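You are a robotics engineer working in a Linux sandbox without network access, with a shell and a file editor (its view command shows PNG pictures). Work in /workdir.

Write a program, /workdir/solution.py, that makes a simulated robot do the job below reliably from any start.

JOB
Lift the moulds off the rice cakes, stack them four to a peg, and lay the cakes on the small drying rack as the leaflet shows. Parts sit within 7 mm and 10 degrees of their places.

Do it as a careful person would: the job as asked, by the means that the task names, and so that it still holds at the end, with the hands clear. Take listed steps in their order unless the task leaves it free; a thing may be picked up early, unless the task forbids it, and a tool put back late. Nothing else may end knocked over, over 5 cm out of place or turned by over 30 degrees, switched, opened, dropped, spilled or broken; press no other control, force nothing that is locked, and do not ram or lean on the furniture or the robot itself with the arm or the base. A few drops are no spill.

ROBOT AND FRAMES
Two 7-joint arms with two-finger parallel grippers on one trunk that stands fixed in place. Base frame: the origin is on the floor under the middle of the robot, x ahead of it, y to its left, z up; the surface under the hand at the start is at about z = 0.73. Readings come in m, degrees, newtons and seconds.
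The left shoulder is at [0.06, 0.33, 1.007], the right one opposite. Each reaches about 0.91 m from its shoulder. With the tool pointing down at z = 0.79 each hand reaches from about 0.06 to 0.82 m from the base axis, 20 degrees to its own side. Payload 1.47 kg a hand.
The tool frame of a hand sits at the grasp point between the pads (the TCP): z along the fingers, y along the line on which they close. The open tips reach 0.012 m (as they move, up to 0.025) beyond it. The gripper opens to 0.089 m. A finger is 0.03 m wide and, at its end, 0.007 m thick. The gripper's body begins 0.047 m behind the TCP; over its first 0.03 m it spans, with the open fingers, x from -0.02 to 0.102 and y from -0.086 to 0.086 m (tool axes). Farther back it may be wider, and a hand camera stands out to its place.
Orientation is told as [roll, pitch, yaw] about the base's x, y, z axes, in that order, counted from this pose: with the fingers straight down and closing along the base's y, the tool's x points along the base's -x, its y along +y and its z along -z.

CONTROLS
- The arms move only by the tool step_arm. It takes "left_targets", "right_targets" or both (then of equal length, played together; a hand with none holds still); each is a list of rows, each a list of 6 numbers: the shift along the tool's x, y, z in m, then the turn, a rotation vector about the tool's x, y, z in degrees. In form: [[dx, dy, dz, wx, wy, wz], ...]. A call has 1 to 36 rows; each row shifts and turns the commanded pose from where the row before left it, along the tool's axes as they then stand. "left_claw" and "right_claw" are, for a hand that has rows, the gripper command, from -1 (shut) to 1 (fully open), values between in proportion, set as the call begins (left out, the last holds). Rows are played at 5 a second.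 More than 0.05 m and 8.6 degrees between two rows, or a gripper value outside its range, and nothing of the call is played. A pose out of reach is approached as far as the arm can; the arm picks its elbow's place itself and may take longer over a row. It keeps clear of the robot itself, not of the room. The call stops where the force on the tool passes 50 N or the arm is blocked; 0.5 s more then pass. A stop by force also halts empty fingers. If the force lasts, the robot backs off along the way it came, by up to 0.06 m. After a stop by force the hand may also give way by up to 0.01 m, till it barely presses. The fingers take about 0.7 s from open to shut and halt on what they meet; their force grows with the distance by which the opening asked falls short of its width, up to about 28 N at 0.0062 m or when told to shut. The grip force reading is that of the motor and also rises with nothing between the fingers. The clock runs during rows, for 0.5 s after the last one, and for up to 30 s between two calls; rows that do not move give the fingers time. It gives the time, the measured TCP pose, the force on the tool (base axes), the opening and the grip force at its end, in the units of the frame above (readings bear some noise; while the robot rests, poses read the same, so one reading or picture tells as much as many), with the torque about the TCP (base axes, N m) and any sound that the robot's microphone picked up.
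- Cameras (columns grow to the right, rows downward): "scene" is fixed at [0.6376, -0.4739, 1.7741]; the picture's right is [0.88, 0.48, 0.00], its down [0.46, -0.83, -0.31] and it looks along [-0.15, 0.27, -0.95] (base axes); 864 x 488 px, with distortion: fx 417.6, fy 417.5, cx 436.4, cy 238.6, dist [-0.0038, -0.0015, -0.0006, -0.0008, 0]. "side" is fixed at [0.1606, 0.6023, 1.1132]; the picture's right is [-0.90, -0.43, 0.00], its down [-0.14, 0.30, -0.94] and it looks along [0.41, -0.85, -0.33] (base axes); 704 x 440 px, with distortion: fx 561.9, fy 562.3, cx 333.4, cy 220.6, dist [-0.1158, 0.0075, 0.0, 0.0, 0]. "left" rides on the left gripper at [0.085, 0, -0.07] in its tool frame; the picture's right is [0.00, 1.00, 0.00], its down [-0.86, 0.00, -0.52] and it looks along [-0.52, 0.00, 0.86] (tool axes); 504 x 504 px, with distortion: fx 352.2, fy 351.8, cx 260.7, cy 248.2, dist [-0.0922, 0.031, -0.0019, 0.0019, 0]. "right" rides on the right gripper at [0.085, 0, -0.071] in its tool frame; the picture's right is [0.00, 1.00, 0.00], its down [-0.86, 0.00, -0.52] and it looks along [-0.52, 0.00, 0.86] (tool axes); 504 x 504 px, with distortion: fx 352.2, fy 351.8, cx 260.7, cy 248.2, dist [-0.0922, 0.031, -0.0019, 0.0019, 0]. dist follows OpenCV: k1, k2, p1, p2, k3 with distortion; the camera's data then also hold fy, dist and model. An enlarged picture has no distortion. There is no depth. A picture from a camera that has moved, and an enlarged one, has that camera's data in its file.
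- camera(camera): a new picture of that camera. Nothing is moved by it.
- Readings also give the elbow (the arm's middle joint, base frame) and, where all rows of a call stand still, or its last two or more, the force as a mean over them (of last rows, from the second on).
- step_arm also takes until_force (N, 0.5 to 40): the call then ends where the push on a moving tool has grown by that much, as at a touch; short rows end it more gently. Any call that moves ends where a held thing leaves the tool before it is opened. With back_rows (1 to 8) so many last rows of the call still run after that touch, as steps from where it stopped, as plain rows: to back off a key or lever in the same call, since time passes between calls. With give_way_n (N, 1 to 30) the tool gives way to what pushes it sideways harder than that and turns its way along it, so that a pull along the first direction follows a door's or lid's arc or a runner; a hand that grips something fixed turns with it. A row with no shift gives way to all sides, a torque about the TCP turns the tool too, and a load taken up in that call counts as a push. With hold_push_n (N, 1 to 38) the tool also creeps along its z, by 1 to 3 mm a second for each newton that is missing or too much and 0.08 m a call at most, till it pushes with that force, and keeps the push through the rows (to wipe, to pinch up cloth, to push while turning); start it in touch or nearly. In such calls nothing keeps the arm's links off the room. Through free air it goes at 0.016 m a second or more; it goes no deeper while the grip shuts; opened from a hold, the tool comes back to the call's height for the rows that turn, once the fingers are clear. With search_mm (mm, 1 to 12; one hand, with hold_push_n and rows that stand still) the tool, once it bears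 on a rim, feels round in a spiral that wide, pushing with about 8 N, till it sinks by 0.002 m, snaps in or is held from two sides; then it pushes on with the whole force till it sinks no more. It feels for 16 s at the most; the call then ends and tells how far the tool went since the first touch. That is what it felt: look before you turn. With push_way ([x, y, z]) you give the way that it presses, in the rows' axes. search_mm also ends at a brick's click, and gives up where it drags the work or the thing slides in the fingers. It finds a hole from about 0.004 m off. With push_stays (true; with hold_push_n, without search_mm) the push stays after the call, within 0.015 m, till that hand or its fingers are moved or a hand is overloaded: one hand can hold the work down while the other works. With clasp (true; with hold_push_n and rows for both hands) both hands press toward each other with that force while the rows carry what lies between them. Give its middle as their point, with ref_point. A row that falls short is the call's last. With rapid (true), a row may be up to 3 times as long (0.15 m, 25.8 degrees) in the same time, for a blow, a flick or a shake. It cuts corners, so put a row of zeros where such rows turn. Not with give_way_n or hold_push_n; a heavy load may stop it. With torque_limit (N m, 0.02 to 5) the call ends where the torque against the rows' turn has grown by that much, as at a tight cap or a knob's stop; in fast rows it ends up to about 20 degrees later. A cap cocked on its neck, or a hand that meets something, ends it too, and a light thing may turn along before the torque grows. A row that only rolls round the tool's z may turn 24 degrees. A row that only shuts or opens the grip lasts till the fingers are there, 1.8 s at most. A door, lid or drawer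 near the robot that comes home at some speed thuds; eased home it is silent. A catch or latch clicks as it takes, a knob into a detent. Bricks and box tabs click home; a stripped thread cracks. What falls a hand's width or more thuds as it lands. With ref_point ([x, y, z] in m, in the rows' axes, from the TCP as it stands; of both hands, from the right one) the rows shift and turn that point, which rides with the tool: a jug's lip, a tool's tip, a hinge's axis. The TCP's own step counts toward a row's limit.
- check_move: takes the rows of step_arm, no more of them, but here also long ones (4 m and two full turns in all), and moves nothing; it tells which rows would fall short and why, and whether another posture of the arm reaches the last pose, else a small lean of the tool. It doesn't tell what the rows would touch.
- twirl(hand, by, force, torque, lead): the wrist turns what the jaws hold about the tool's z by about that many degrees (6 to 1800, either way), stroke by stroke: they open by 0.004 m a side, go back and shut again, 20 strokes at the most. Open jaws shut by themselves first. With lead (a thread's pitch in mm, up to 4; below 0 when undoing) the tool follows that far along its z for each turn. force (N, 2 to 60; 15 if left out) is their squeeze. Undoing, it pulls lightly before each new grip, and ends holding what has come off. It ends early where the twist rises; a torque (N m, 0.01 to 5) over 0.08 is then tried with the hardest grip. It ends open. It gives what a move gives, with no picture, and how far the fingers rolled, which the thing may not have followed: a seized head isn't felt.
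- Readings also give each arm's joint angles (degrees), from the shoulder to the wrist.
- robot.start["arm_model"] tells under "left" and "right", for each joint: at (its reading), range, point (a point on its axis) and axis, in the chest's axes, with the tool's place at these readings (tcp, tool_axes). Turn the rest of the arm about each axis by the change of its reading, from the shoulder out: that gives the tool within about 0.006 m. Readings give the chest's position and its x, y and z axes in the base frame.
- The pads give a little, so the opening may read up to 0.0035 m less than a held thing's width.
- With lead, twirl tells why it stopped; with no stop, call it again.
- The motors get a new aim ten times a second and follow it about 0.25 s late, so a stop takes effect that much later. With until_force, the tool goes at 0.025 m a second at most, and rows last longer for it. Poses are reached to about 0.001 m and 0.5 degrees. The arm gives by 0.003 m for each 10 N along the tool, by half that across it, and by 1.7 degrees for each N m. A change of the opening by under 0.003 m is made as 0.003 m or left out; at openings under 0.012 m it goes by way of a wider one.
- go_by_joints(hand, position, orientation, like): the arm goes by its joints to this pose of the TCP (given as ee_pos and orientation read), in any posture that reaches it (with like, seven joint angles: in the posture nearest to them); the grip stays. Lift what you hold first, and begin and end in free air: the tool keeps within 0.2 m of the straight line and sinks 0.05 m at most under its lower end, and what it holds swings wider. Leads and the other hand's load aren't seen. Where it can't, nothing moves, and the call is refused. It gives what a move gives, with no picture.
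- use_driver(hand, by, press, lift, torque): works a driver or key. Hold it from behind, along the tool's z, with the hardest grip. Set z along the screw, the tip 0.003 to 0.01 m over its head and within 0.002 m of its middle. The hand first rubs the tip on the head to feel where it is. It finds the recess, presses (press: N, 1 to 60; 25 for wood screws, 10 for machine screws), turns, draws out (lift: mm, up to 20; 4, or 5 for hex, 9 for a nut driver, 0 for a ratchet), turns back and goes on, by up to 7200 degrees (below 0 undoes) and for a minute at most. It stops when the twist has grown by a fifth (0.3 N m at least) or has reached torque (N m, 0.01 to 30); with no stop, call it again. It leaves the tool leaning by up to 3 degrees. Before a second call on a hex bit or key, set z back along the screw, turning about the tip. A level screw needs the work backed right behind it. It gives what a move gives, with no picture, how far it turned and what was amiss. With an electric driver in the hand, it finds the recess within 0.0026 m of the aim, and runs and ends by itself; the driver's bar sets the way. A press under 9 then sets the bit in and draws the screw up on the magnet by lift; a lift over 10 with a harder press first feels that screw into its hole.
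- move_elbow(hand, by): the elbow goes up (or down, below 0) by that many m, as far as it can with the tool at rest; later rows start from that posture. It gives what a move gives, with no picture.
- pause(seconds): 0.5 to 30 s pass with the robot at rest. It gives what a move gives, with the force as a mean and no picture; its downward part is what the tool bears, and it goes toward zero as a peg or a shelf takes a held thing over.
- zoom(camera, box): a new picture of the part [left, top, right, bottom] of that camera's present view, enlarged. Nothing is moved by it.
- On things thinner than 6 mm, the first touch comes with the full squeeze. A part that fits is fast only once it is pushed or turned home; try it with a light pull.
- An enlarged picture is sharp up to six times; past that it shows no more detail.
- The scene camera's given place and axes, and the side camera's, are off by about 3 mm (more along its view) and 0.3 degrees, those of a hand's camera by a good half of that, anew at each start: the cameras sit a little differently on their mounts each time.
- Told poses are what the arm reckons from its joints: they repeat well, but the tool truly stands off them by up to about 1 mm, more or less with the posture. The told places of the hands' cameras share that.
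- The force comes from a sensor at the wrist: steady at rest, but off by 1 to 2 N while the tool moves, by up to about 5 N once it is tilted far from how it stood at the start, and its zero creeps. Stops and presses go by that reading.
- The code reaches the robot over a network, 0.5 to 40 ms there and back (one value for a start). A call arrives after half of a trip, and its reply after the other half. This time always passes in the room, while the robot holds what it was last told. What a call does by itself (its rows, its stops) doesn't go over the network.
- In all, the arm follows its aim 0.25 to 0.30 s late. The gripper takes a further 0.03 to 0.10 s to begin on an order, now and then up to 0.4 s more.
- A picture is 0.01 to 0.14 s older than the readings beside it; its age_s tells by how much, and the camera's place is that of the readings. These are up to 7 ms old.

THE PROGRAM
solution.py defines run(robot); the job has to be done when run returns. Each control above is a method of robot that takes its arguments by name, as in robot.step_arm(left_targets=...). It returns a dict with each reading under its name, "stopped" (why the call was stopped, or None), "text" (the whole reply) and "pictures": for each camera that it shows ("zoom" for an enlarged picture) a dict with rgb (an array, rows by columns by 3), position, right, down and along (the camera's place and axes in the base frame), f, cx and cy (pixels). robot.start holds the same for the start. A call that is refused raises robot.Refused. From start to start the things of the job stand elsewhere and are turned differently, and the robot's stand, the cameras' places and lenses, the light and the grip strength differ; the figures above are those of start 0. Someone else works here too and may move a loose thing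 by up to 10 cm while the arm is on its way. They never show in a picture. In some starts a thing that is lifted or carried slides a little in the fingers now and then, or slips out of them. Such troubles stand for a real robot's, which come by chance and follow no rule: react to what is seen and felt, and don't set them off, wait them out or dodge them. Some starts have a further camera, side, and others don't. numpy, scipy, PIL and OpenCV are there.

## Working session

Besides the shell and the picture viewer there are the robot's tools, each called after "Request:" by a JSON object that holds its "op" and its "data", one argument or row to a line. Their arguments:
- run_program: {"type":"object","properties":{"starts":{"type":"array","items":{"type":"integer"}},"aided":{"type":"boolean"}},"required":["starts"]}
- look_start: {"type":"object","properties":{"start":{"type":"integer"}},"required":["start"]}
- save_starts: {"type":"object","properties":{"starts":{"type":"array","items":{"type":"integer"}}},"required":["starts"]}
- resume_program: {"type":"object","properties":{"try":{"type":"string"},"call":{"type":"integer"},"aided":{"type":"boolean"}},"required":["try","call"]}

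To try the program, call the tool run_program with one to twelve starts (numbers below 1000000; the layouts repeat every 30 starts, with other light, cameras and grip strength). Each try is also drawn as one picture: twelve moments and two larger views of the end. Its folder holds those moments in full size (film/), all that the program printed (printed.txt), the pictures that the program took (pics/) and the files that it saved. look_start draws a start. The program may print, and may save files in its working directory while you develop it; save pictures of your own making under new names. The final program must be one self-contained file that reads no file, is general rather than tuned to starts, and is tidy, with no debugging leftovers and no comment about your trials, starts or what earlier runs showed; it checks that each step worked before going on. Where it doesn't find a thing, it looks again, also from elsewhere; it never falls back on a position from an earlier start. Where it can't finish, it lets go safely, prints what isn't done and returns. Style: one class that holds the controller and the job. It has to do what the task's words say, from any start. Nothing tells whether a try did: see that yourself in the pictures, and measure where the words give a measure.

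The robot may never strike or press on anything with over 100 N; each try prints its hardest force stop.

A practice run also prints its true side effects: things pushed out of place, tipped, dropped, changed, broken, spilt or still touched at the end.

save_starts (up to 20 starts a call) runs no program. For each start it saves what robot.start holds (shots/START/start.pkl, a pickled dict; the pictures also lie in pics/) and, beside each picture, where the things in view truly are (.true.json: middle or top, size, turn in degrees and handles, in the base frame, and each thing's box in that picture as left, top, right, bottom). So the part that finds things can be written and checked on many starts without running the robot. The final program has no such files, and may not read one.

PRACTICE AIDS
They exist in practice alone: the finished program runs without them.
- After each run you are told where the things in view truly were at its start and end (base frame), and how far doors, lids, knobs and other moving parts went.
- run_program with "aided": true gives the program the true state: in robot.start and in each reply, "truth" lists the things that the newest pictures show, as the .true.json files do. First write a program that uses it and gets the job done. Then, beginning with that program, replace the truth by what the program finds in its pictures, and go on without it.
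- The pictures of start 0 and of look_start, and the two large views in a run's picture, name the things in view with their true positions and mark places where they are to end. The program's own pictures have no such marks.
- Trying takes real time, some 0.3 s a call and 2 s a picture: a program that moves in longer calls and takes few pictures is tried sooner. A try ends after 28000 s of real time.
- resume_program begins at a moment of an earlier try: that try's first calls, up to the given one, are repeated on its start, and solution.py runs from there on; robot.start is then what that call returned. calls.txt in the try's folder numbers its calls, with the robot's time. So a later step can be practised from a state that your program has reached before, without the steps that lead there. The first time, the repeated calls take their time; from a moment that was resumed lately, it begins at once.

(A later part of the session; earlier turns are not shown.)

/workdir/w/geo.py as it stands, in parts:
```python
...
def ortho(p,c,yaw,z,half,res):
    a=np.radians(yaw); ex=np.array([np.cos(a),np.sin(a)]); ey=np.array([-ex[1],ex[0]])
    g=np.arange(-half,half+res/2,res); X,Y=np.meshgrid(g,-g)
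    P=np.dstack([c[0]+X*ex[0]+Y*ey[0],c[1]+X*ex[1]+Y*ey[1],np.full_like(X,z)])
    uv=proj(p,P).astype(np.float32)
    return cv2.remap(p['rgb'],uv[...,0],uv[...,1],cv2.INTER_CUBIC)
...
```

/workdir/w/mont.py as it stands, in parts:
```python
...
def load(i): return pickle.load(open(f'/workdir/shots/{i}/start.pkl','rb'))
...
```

View /workdir/w/a.png

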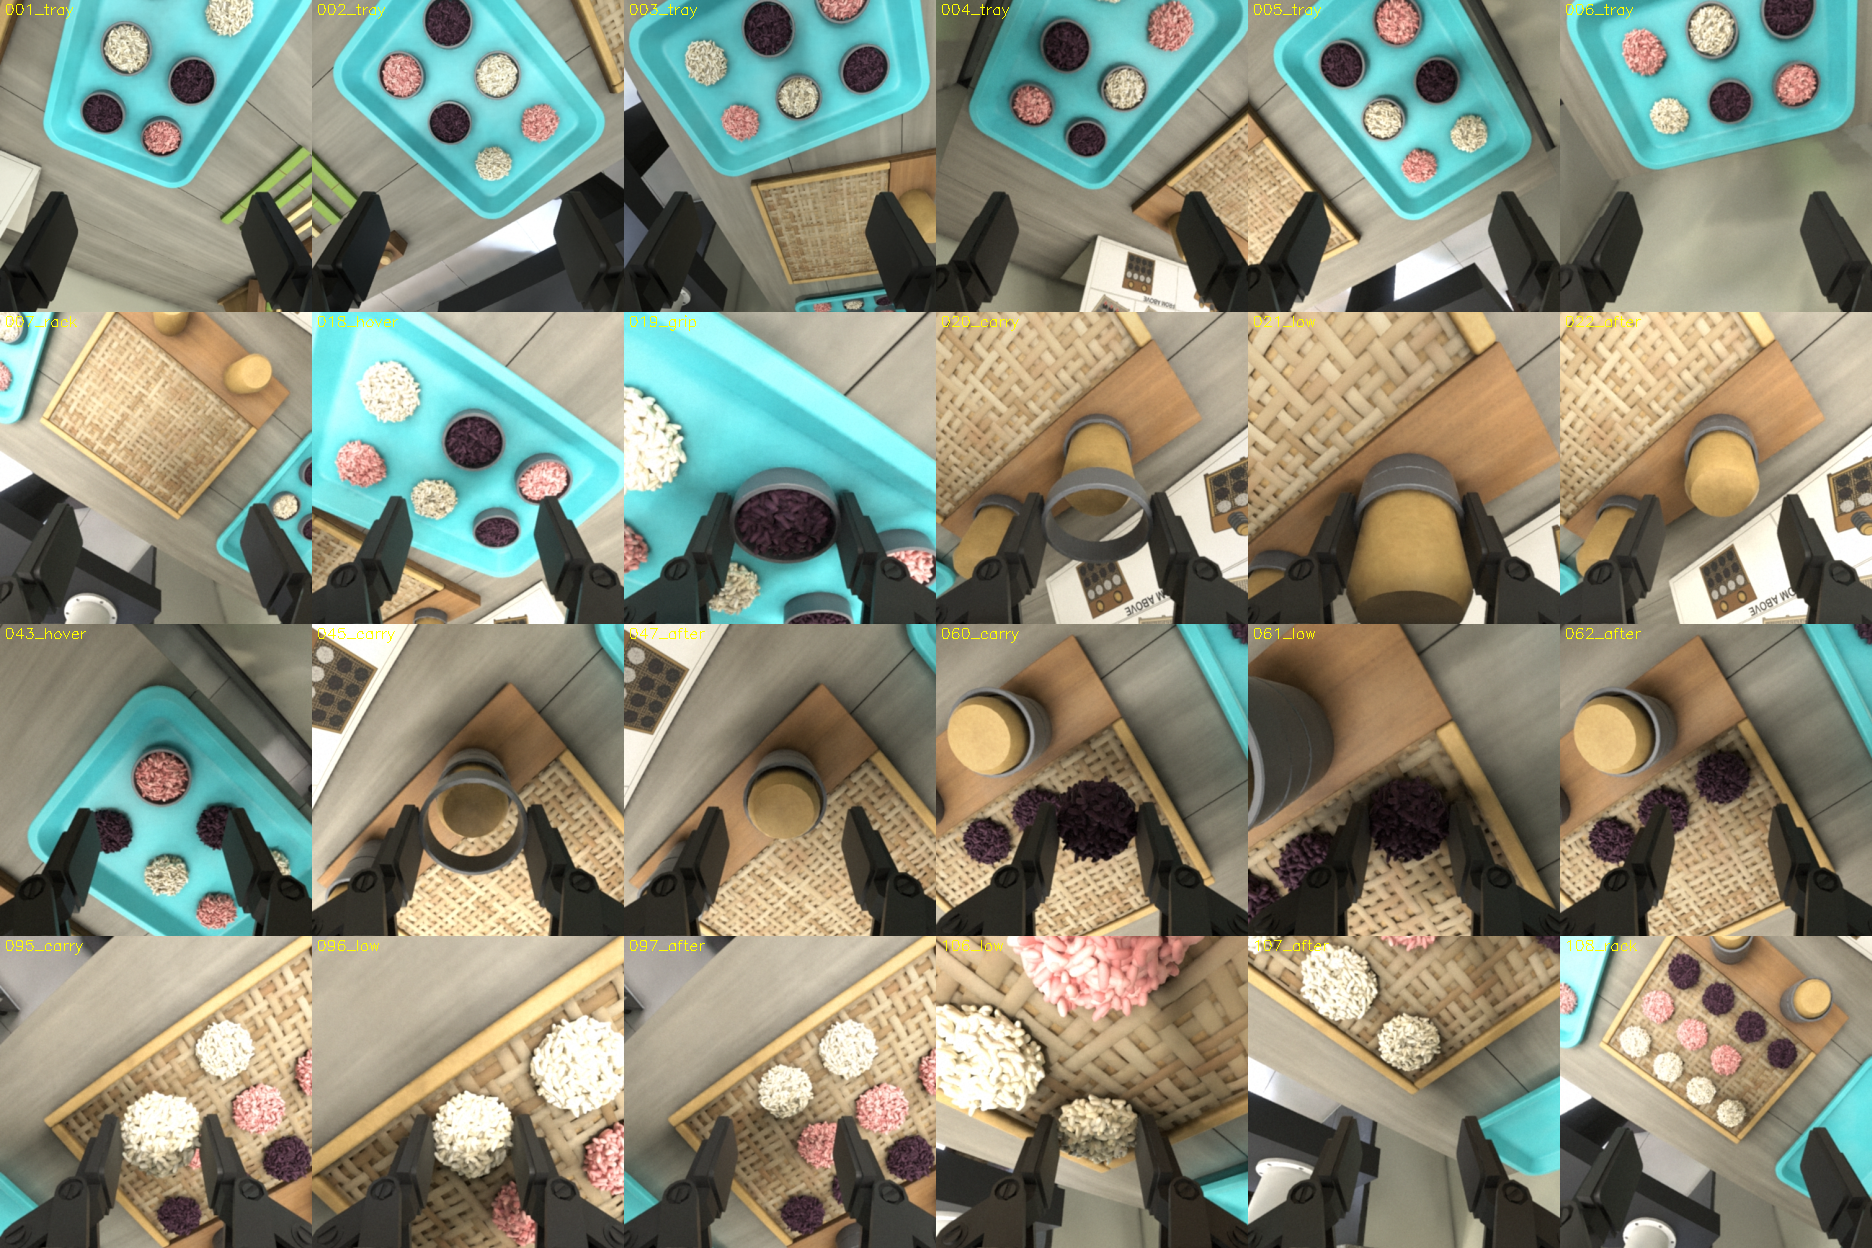

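```bash
cd /workdir; cat > w/data.py <<'E'
import pickle,glob,json,cv2,numpy as np
def run_pics(folder,tags=None):
    for f in sorted(glob.glob(folder+'/*.pkl')):
        p=pickle.load(open(f,'rb'))
        if tags and p['tag'] not in tags: continue
        p['rgb']=cv2.imread(f[:-3]+'png')[...,::-1].copy(); p['file']=f; yield p
def start_pics(i):
    s=pickle.load(open(f'/workdir/shots/{i}/start.pkl','rb'))
    for c,p in s['pictures'].items():
        yield dict(p,cur=s,hand=c,truth=json.load(open(f'/workdir/shots/{i}/pics/000_{c}.true.json'))['things'],tag='start',file=f'{i}_{c}')
E
python3 - <<'E'
import sys; sys.path.insert(0,'w')
from data import *
fs=['008_start2/020_carry','008_start2/045_carry','008_start2/095_carry','008_start2/018_hover','008_start7/020_carry','008_start7/095_lost','008_start7/110_rack','008_start0/045_carry','008_start0/097_after','008_start0/108_rack']
rows=[]
for f in fs:
    g=glob.glob('runs/'+f[:14]+'*.png'); im=cv2.imread(g[0])[...,::-1]
    F=np.log(cv2.GaussianBlur(im.astype(np.float32),(0,0),1.2)+8)
    a=F[...,0]-F[...,1]; b=F[...,2]-F[...,1]
    G=lambda x,lo,hi:cv2.applyColorMap(np.uint8(np.clip((x-lo)/(hi-lo),0,1)*255),cv2.COLORMAP_TURBO)
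    rows.append(np.vstack([im[...,::-1],G(a-b,-0.2,0.8),G(a+b,-0.5,0.5)]))
o=np.vstack([np.hstack(rows[:5]),np.hstack(rows[5:])]); cv2.imwrite('w/a.png',cv2.resize(o,None,fx=0.6,fy=0.6,interpolation=cv2.INTER_AREA))
E
```

```text
Traceback (most recent call last):
  File "<stdin>", line 6, in <module>
IndexError: list index out of range
```

View /workdir/w/a.png

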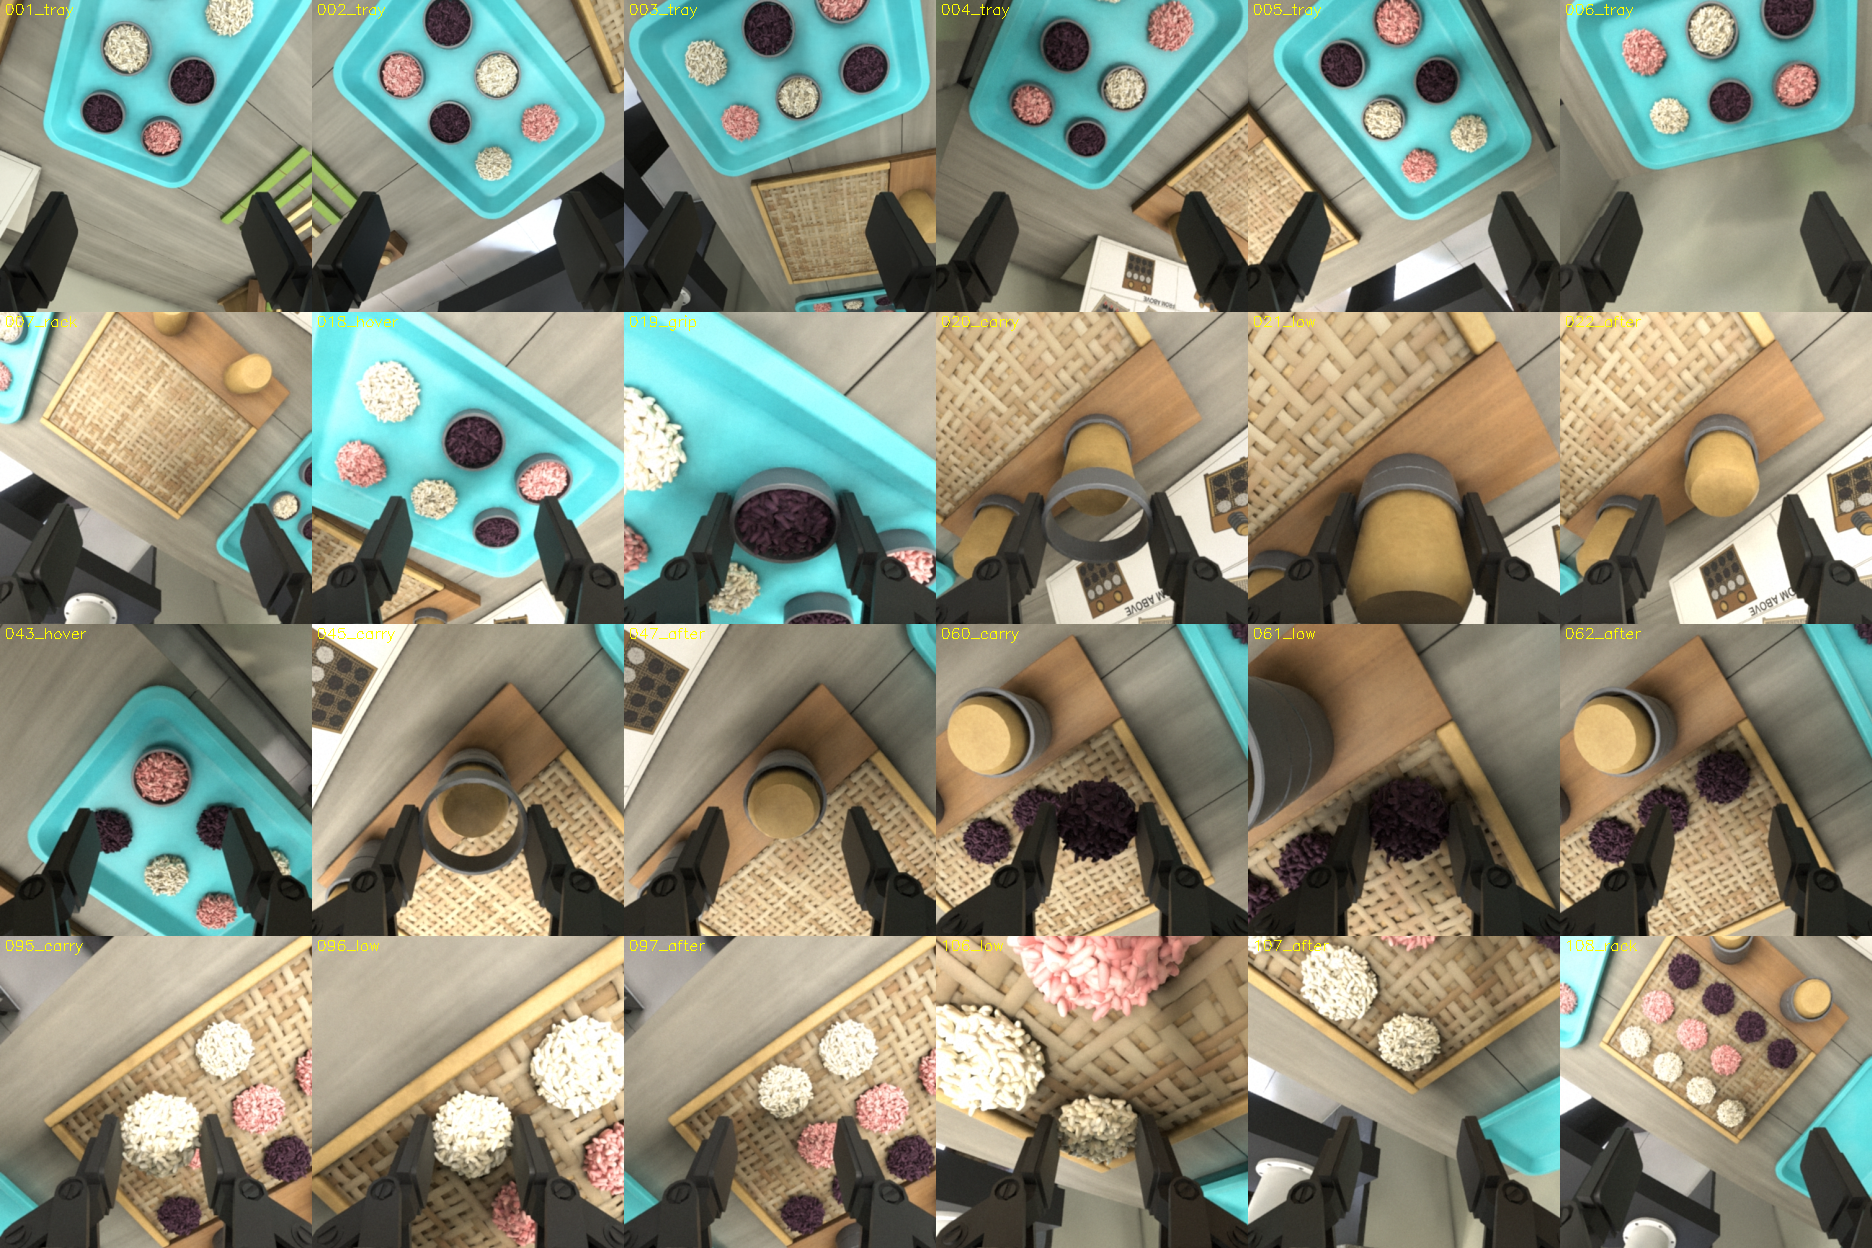

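```bash
cd /workdir; python3 - <<'E'
import sys; sys.path.insert(0,'w')
from data import *
fs=['008_start2/020','008_start2/045','008_start2/095','008_start2/018','008_start7/020','008_start7/095','008_start7/106','008_start0/045','008_start0/097','008_start0/108']
rows=[]
for f in fs:
    g=glob.glob('runs/'+f+'*.png'); im=cv2.imread(g[0])[...,::-1]
    F=np.log(cv2.GaussianBlur(im.astype(np.float32),(0,0),1.2)+8)
    a=F[...,0]-F[...,1]; b=F[...,2]-F[...,1]
    G=lambda x,lo,hi:cv2.applyColorMap(np.uint8(np.clip((x-lo)/(hi-lo),0,1)*255),cv2.COLORMAP_TURBO)
    rows.append(np.vstack([im[...,::-1],G(a-b,-0.2,0.8),G(a+b,-0.5,0.5)]))
o=np.vstack([np.hstack(rows[:5]),np.hstack(rows[5:])]); cv2.imwrite('w/b.png',cv2.resize(o,None,fx=0.55,fy=0.55,interpolation=cv2.INTER_AREA))
E
```

```text
(no output)
```

View /workdir/w/b.png

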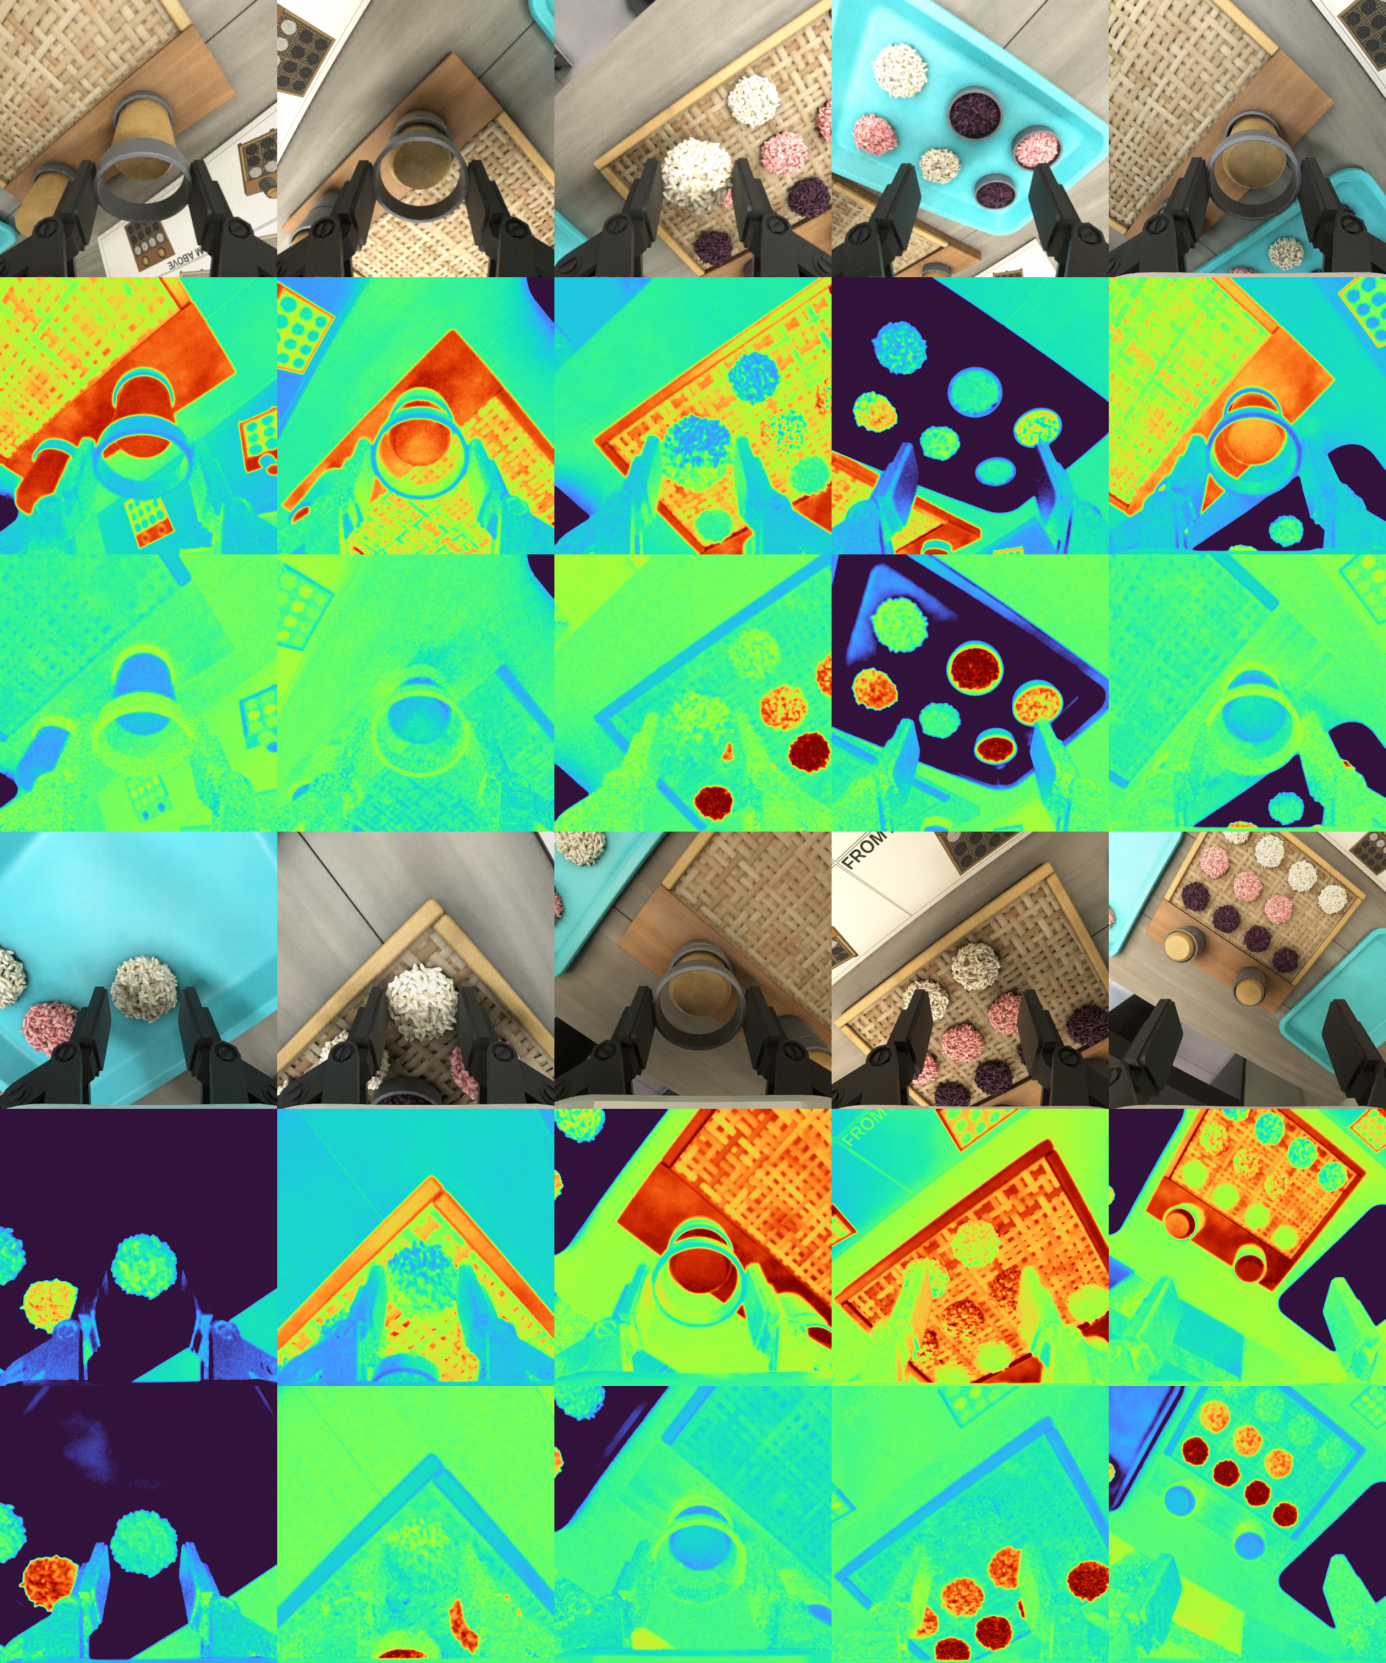

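```bash
cd /workdir; python3 - <<'E'
import sys; sys.path.insert(0,'w')
from data import *; from geo import *
from scipy.spatial.transform import Rotation as Rot
np.set_printoptions(precision=2,suppress=True,linewidth=200)
def mount(p):
    h=p['hand']; R=Rot.from_euler('xyz',p['cur'][h+'_orientation'],degrees=True).as_matrix()*[-1,1,-1]
    d=np.array(p['position'])-p['cur'][h+'_ee_pos']
    return np.r_[d@R*1000, np.array(p['along'])@R*100, np.array(p['right'])@R*100, (d-R@[.085,0,-.07])*1000]
M=np.array([np.r_[mount(p),p['f'],p['cx']] for i in range(30) for p in start_pics(i) if p['hand'] in('left','right')])
print(M.mean(0),M.std(0),M.min(0),M.max(0),sep='\n')
for s in (0,2,7):
    M=np.array([mount(p) for p in run_pics(f'runs/008_start{s}') if p['hand']=='right' and p['tag']!='lost3']); print(s,M.mean(0),M.std(0))
# mat autocorrelation
out=[]
for s in (0,2,7):
    p=next(run_pics(f'runs/008_start{s}',['rack'])); r=[t for t in p['truth'] if 'rack' in t['name']][0]
    o=ortho(p,r['centre'],r['yaw'],0.744,0.18,0.001); out.append(o[...,::-1])
    g=np.log(o.astype(np.float32).mean(2)+8)
    for lo,hi in((1,4),(1.5,8),(2.5,12)):
        d=cv2.GaussianBlur(g,(0,0),lo)-cv2.GaussianBlur(g,(0,0),hi)
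        c=cv2.matchTemplate(d[115:315,40:320],d[170:260,130:230],cv2.TM_CCOEFF_NORMED); c[55-5:55+6,90-5:90+6]=0
        k=np.unravel_index(c.argmax(),c.shape); print(s,lo,hi,round(c.max(),2),k[0]-55,k[1]-90,end=' | ')
    print()
cv2.imwrite('w/a.png',cv2.resize(np.hstack(out),None,fx=1.3,fy=1.3))
E
```

```text
[ 84.99   0.2  -71.69 -51.71  -0.01  85.59   0.01 100.     0.01   0.01   0.2    1.69 352.2  260.7 ]
[0.54 0.65 0.55 0.08 0.09 0.05 0.09 0.   0.09 0.54 0.65 0.55 0.   0.  ]
[ 83.97  -1.25 -72.75 -51.93  -0.24  85.45  -0.23 100.    -0.21  -1.42  -1.25   0.8  352.2  260.7 ]
[ 86.43   1.4  -70.8  -51.56   0.14  85.69   0.16 100.     0.2    1.02   1.4    2.75 352.2  260.7 ]
0 [ 86.03  -0.52 -72.09 -51.66  -0.1   85.62  -0.11 100.     0.06   0.41   1.1    2.22] [0.57 0.59 0.22 0.08 0.07 0.05 0.06 0.   0.07 0.17 0.16 0.17]
2 [ 85.52  -0.36 -71.94 -51.7    0.05  85.6    0.1  100.     0.01   0.18   0.99   1.97] [0.58 0.66 0.23 0.05 0.05 0.03 0.05 0.   0.06 0.18 0.17 0.18]
7 [ 85.06  -0.49 -71.89 -51.76   0.05  85.56   0.02 100.    -0.04  -0.56   0.73   1.9 ] [0.69 0.46 0.22 0.08 0.08 0.05 0.06 0.   0.08 0.17 0.18 0.17]
0 1 4 0.61 -1 35 | 0 1.5 8 0.6 0 23 | 0 2.5 12 0.56 -42 1 | 
2 1 4 0.57 1 -36 | 2 1.5 8 0.52 -49 0 | 2 2.5 12 0.61 -48 0 | 
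7 1 4 0.65 0 35 | 7 1.5 8 0.61 0 23 | 7 2.5 12 0.56 -48 1 | 
```

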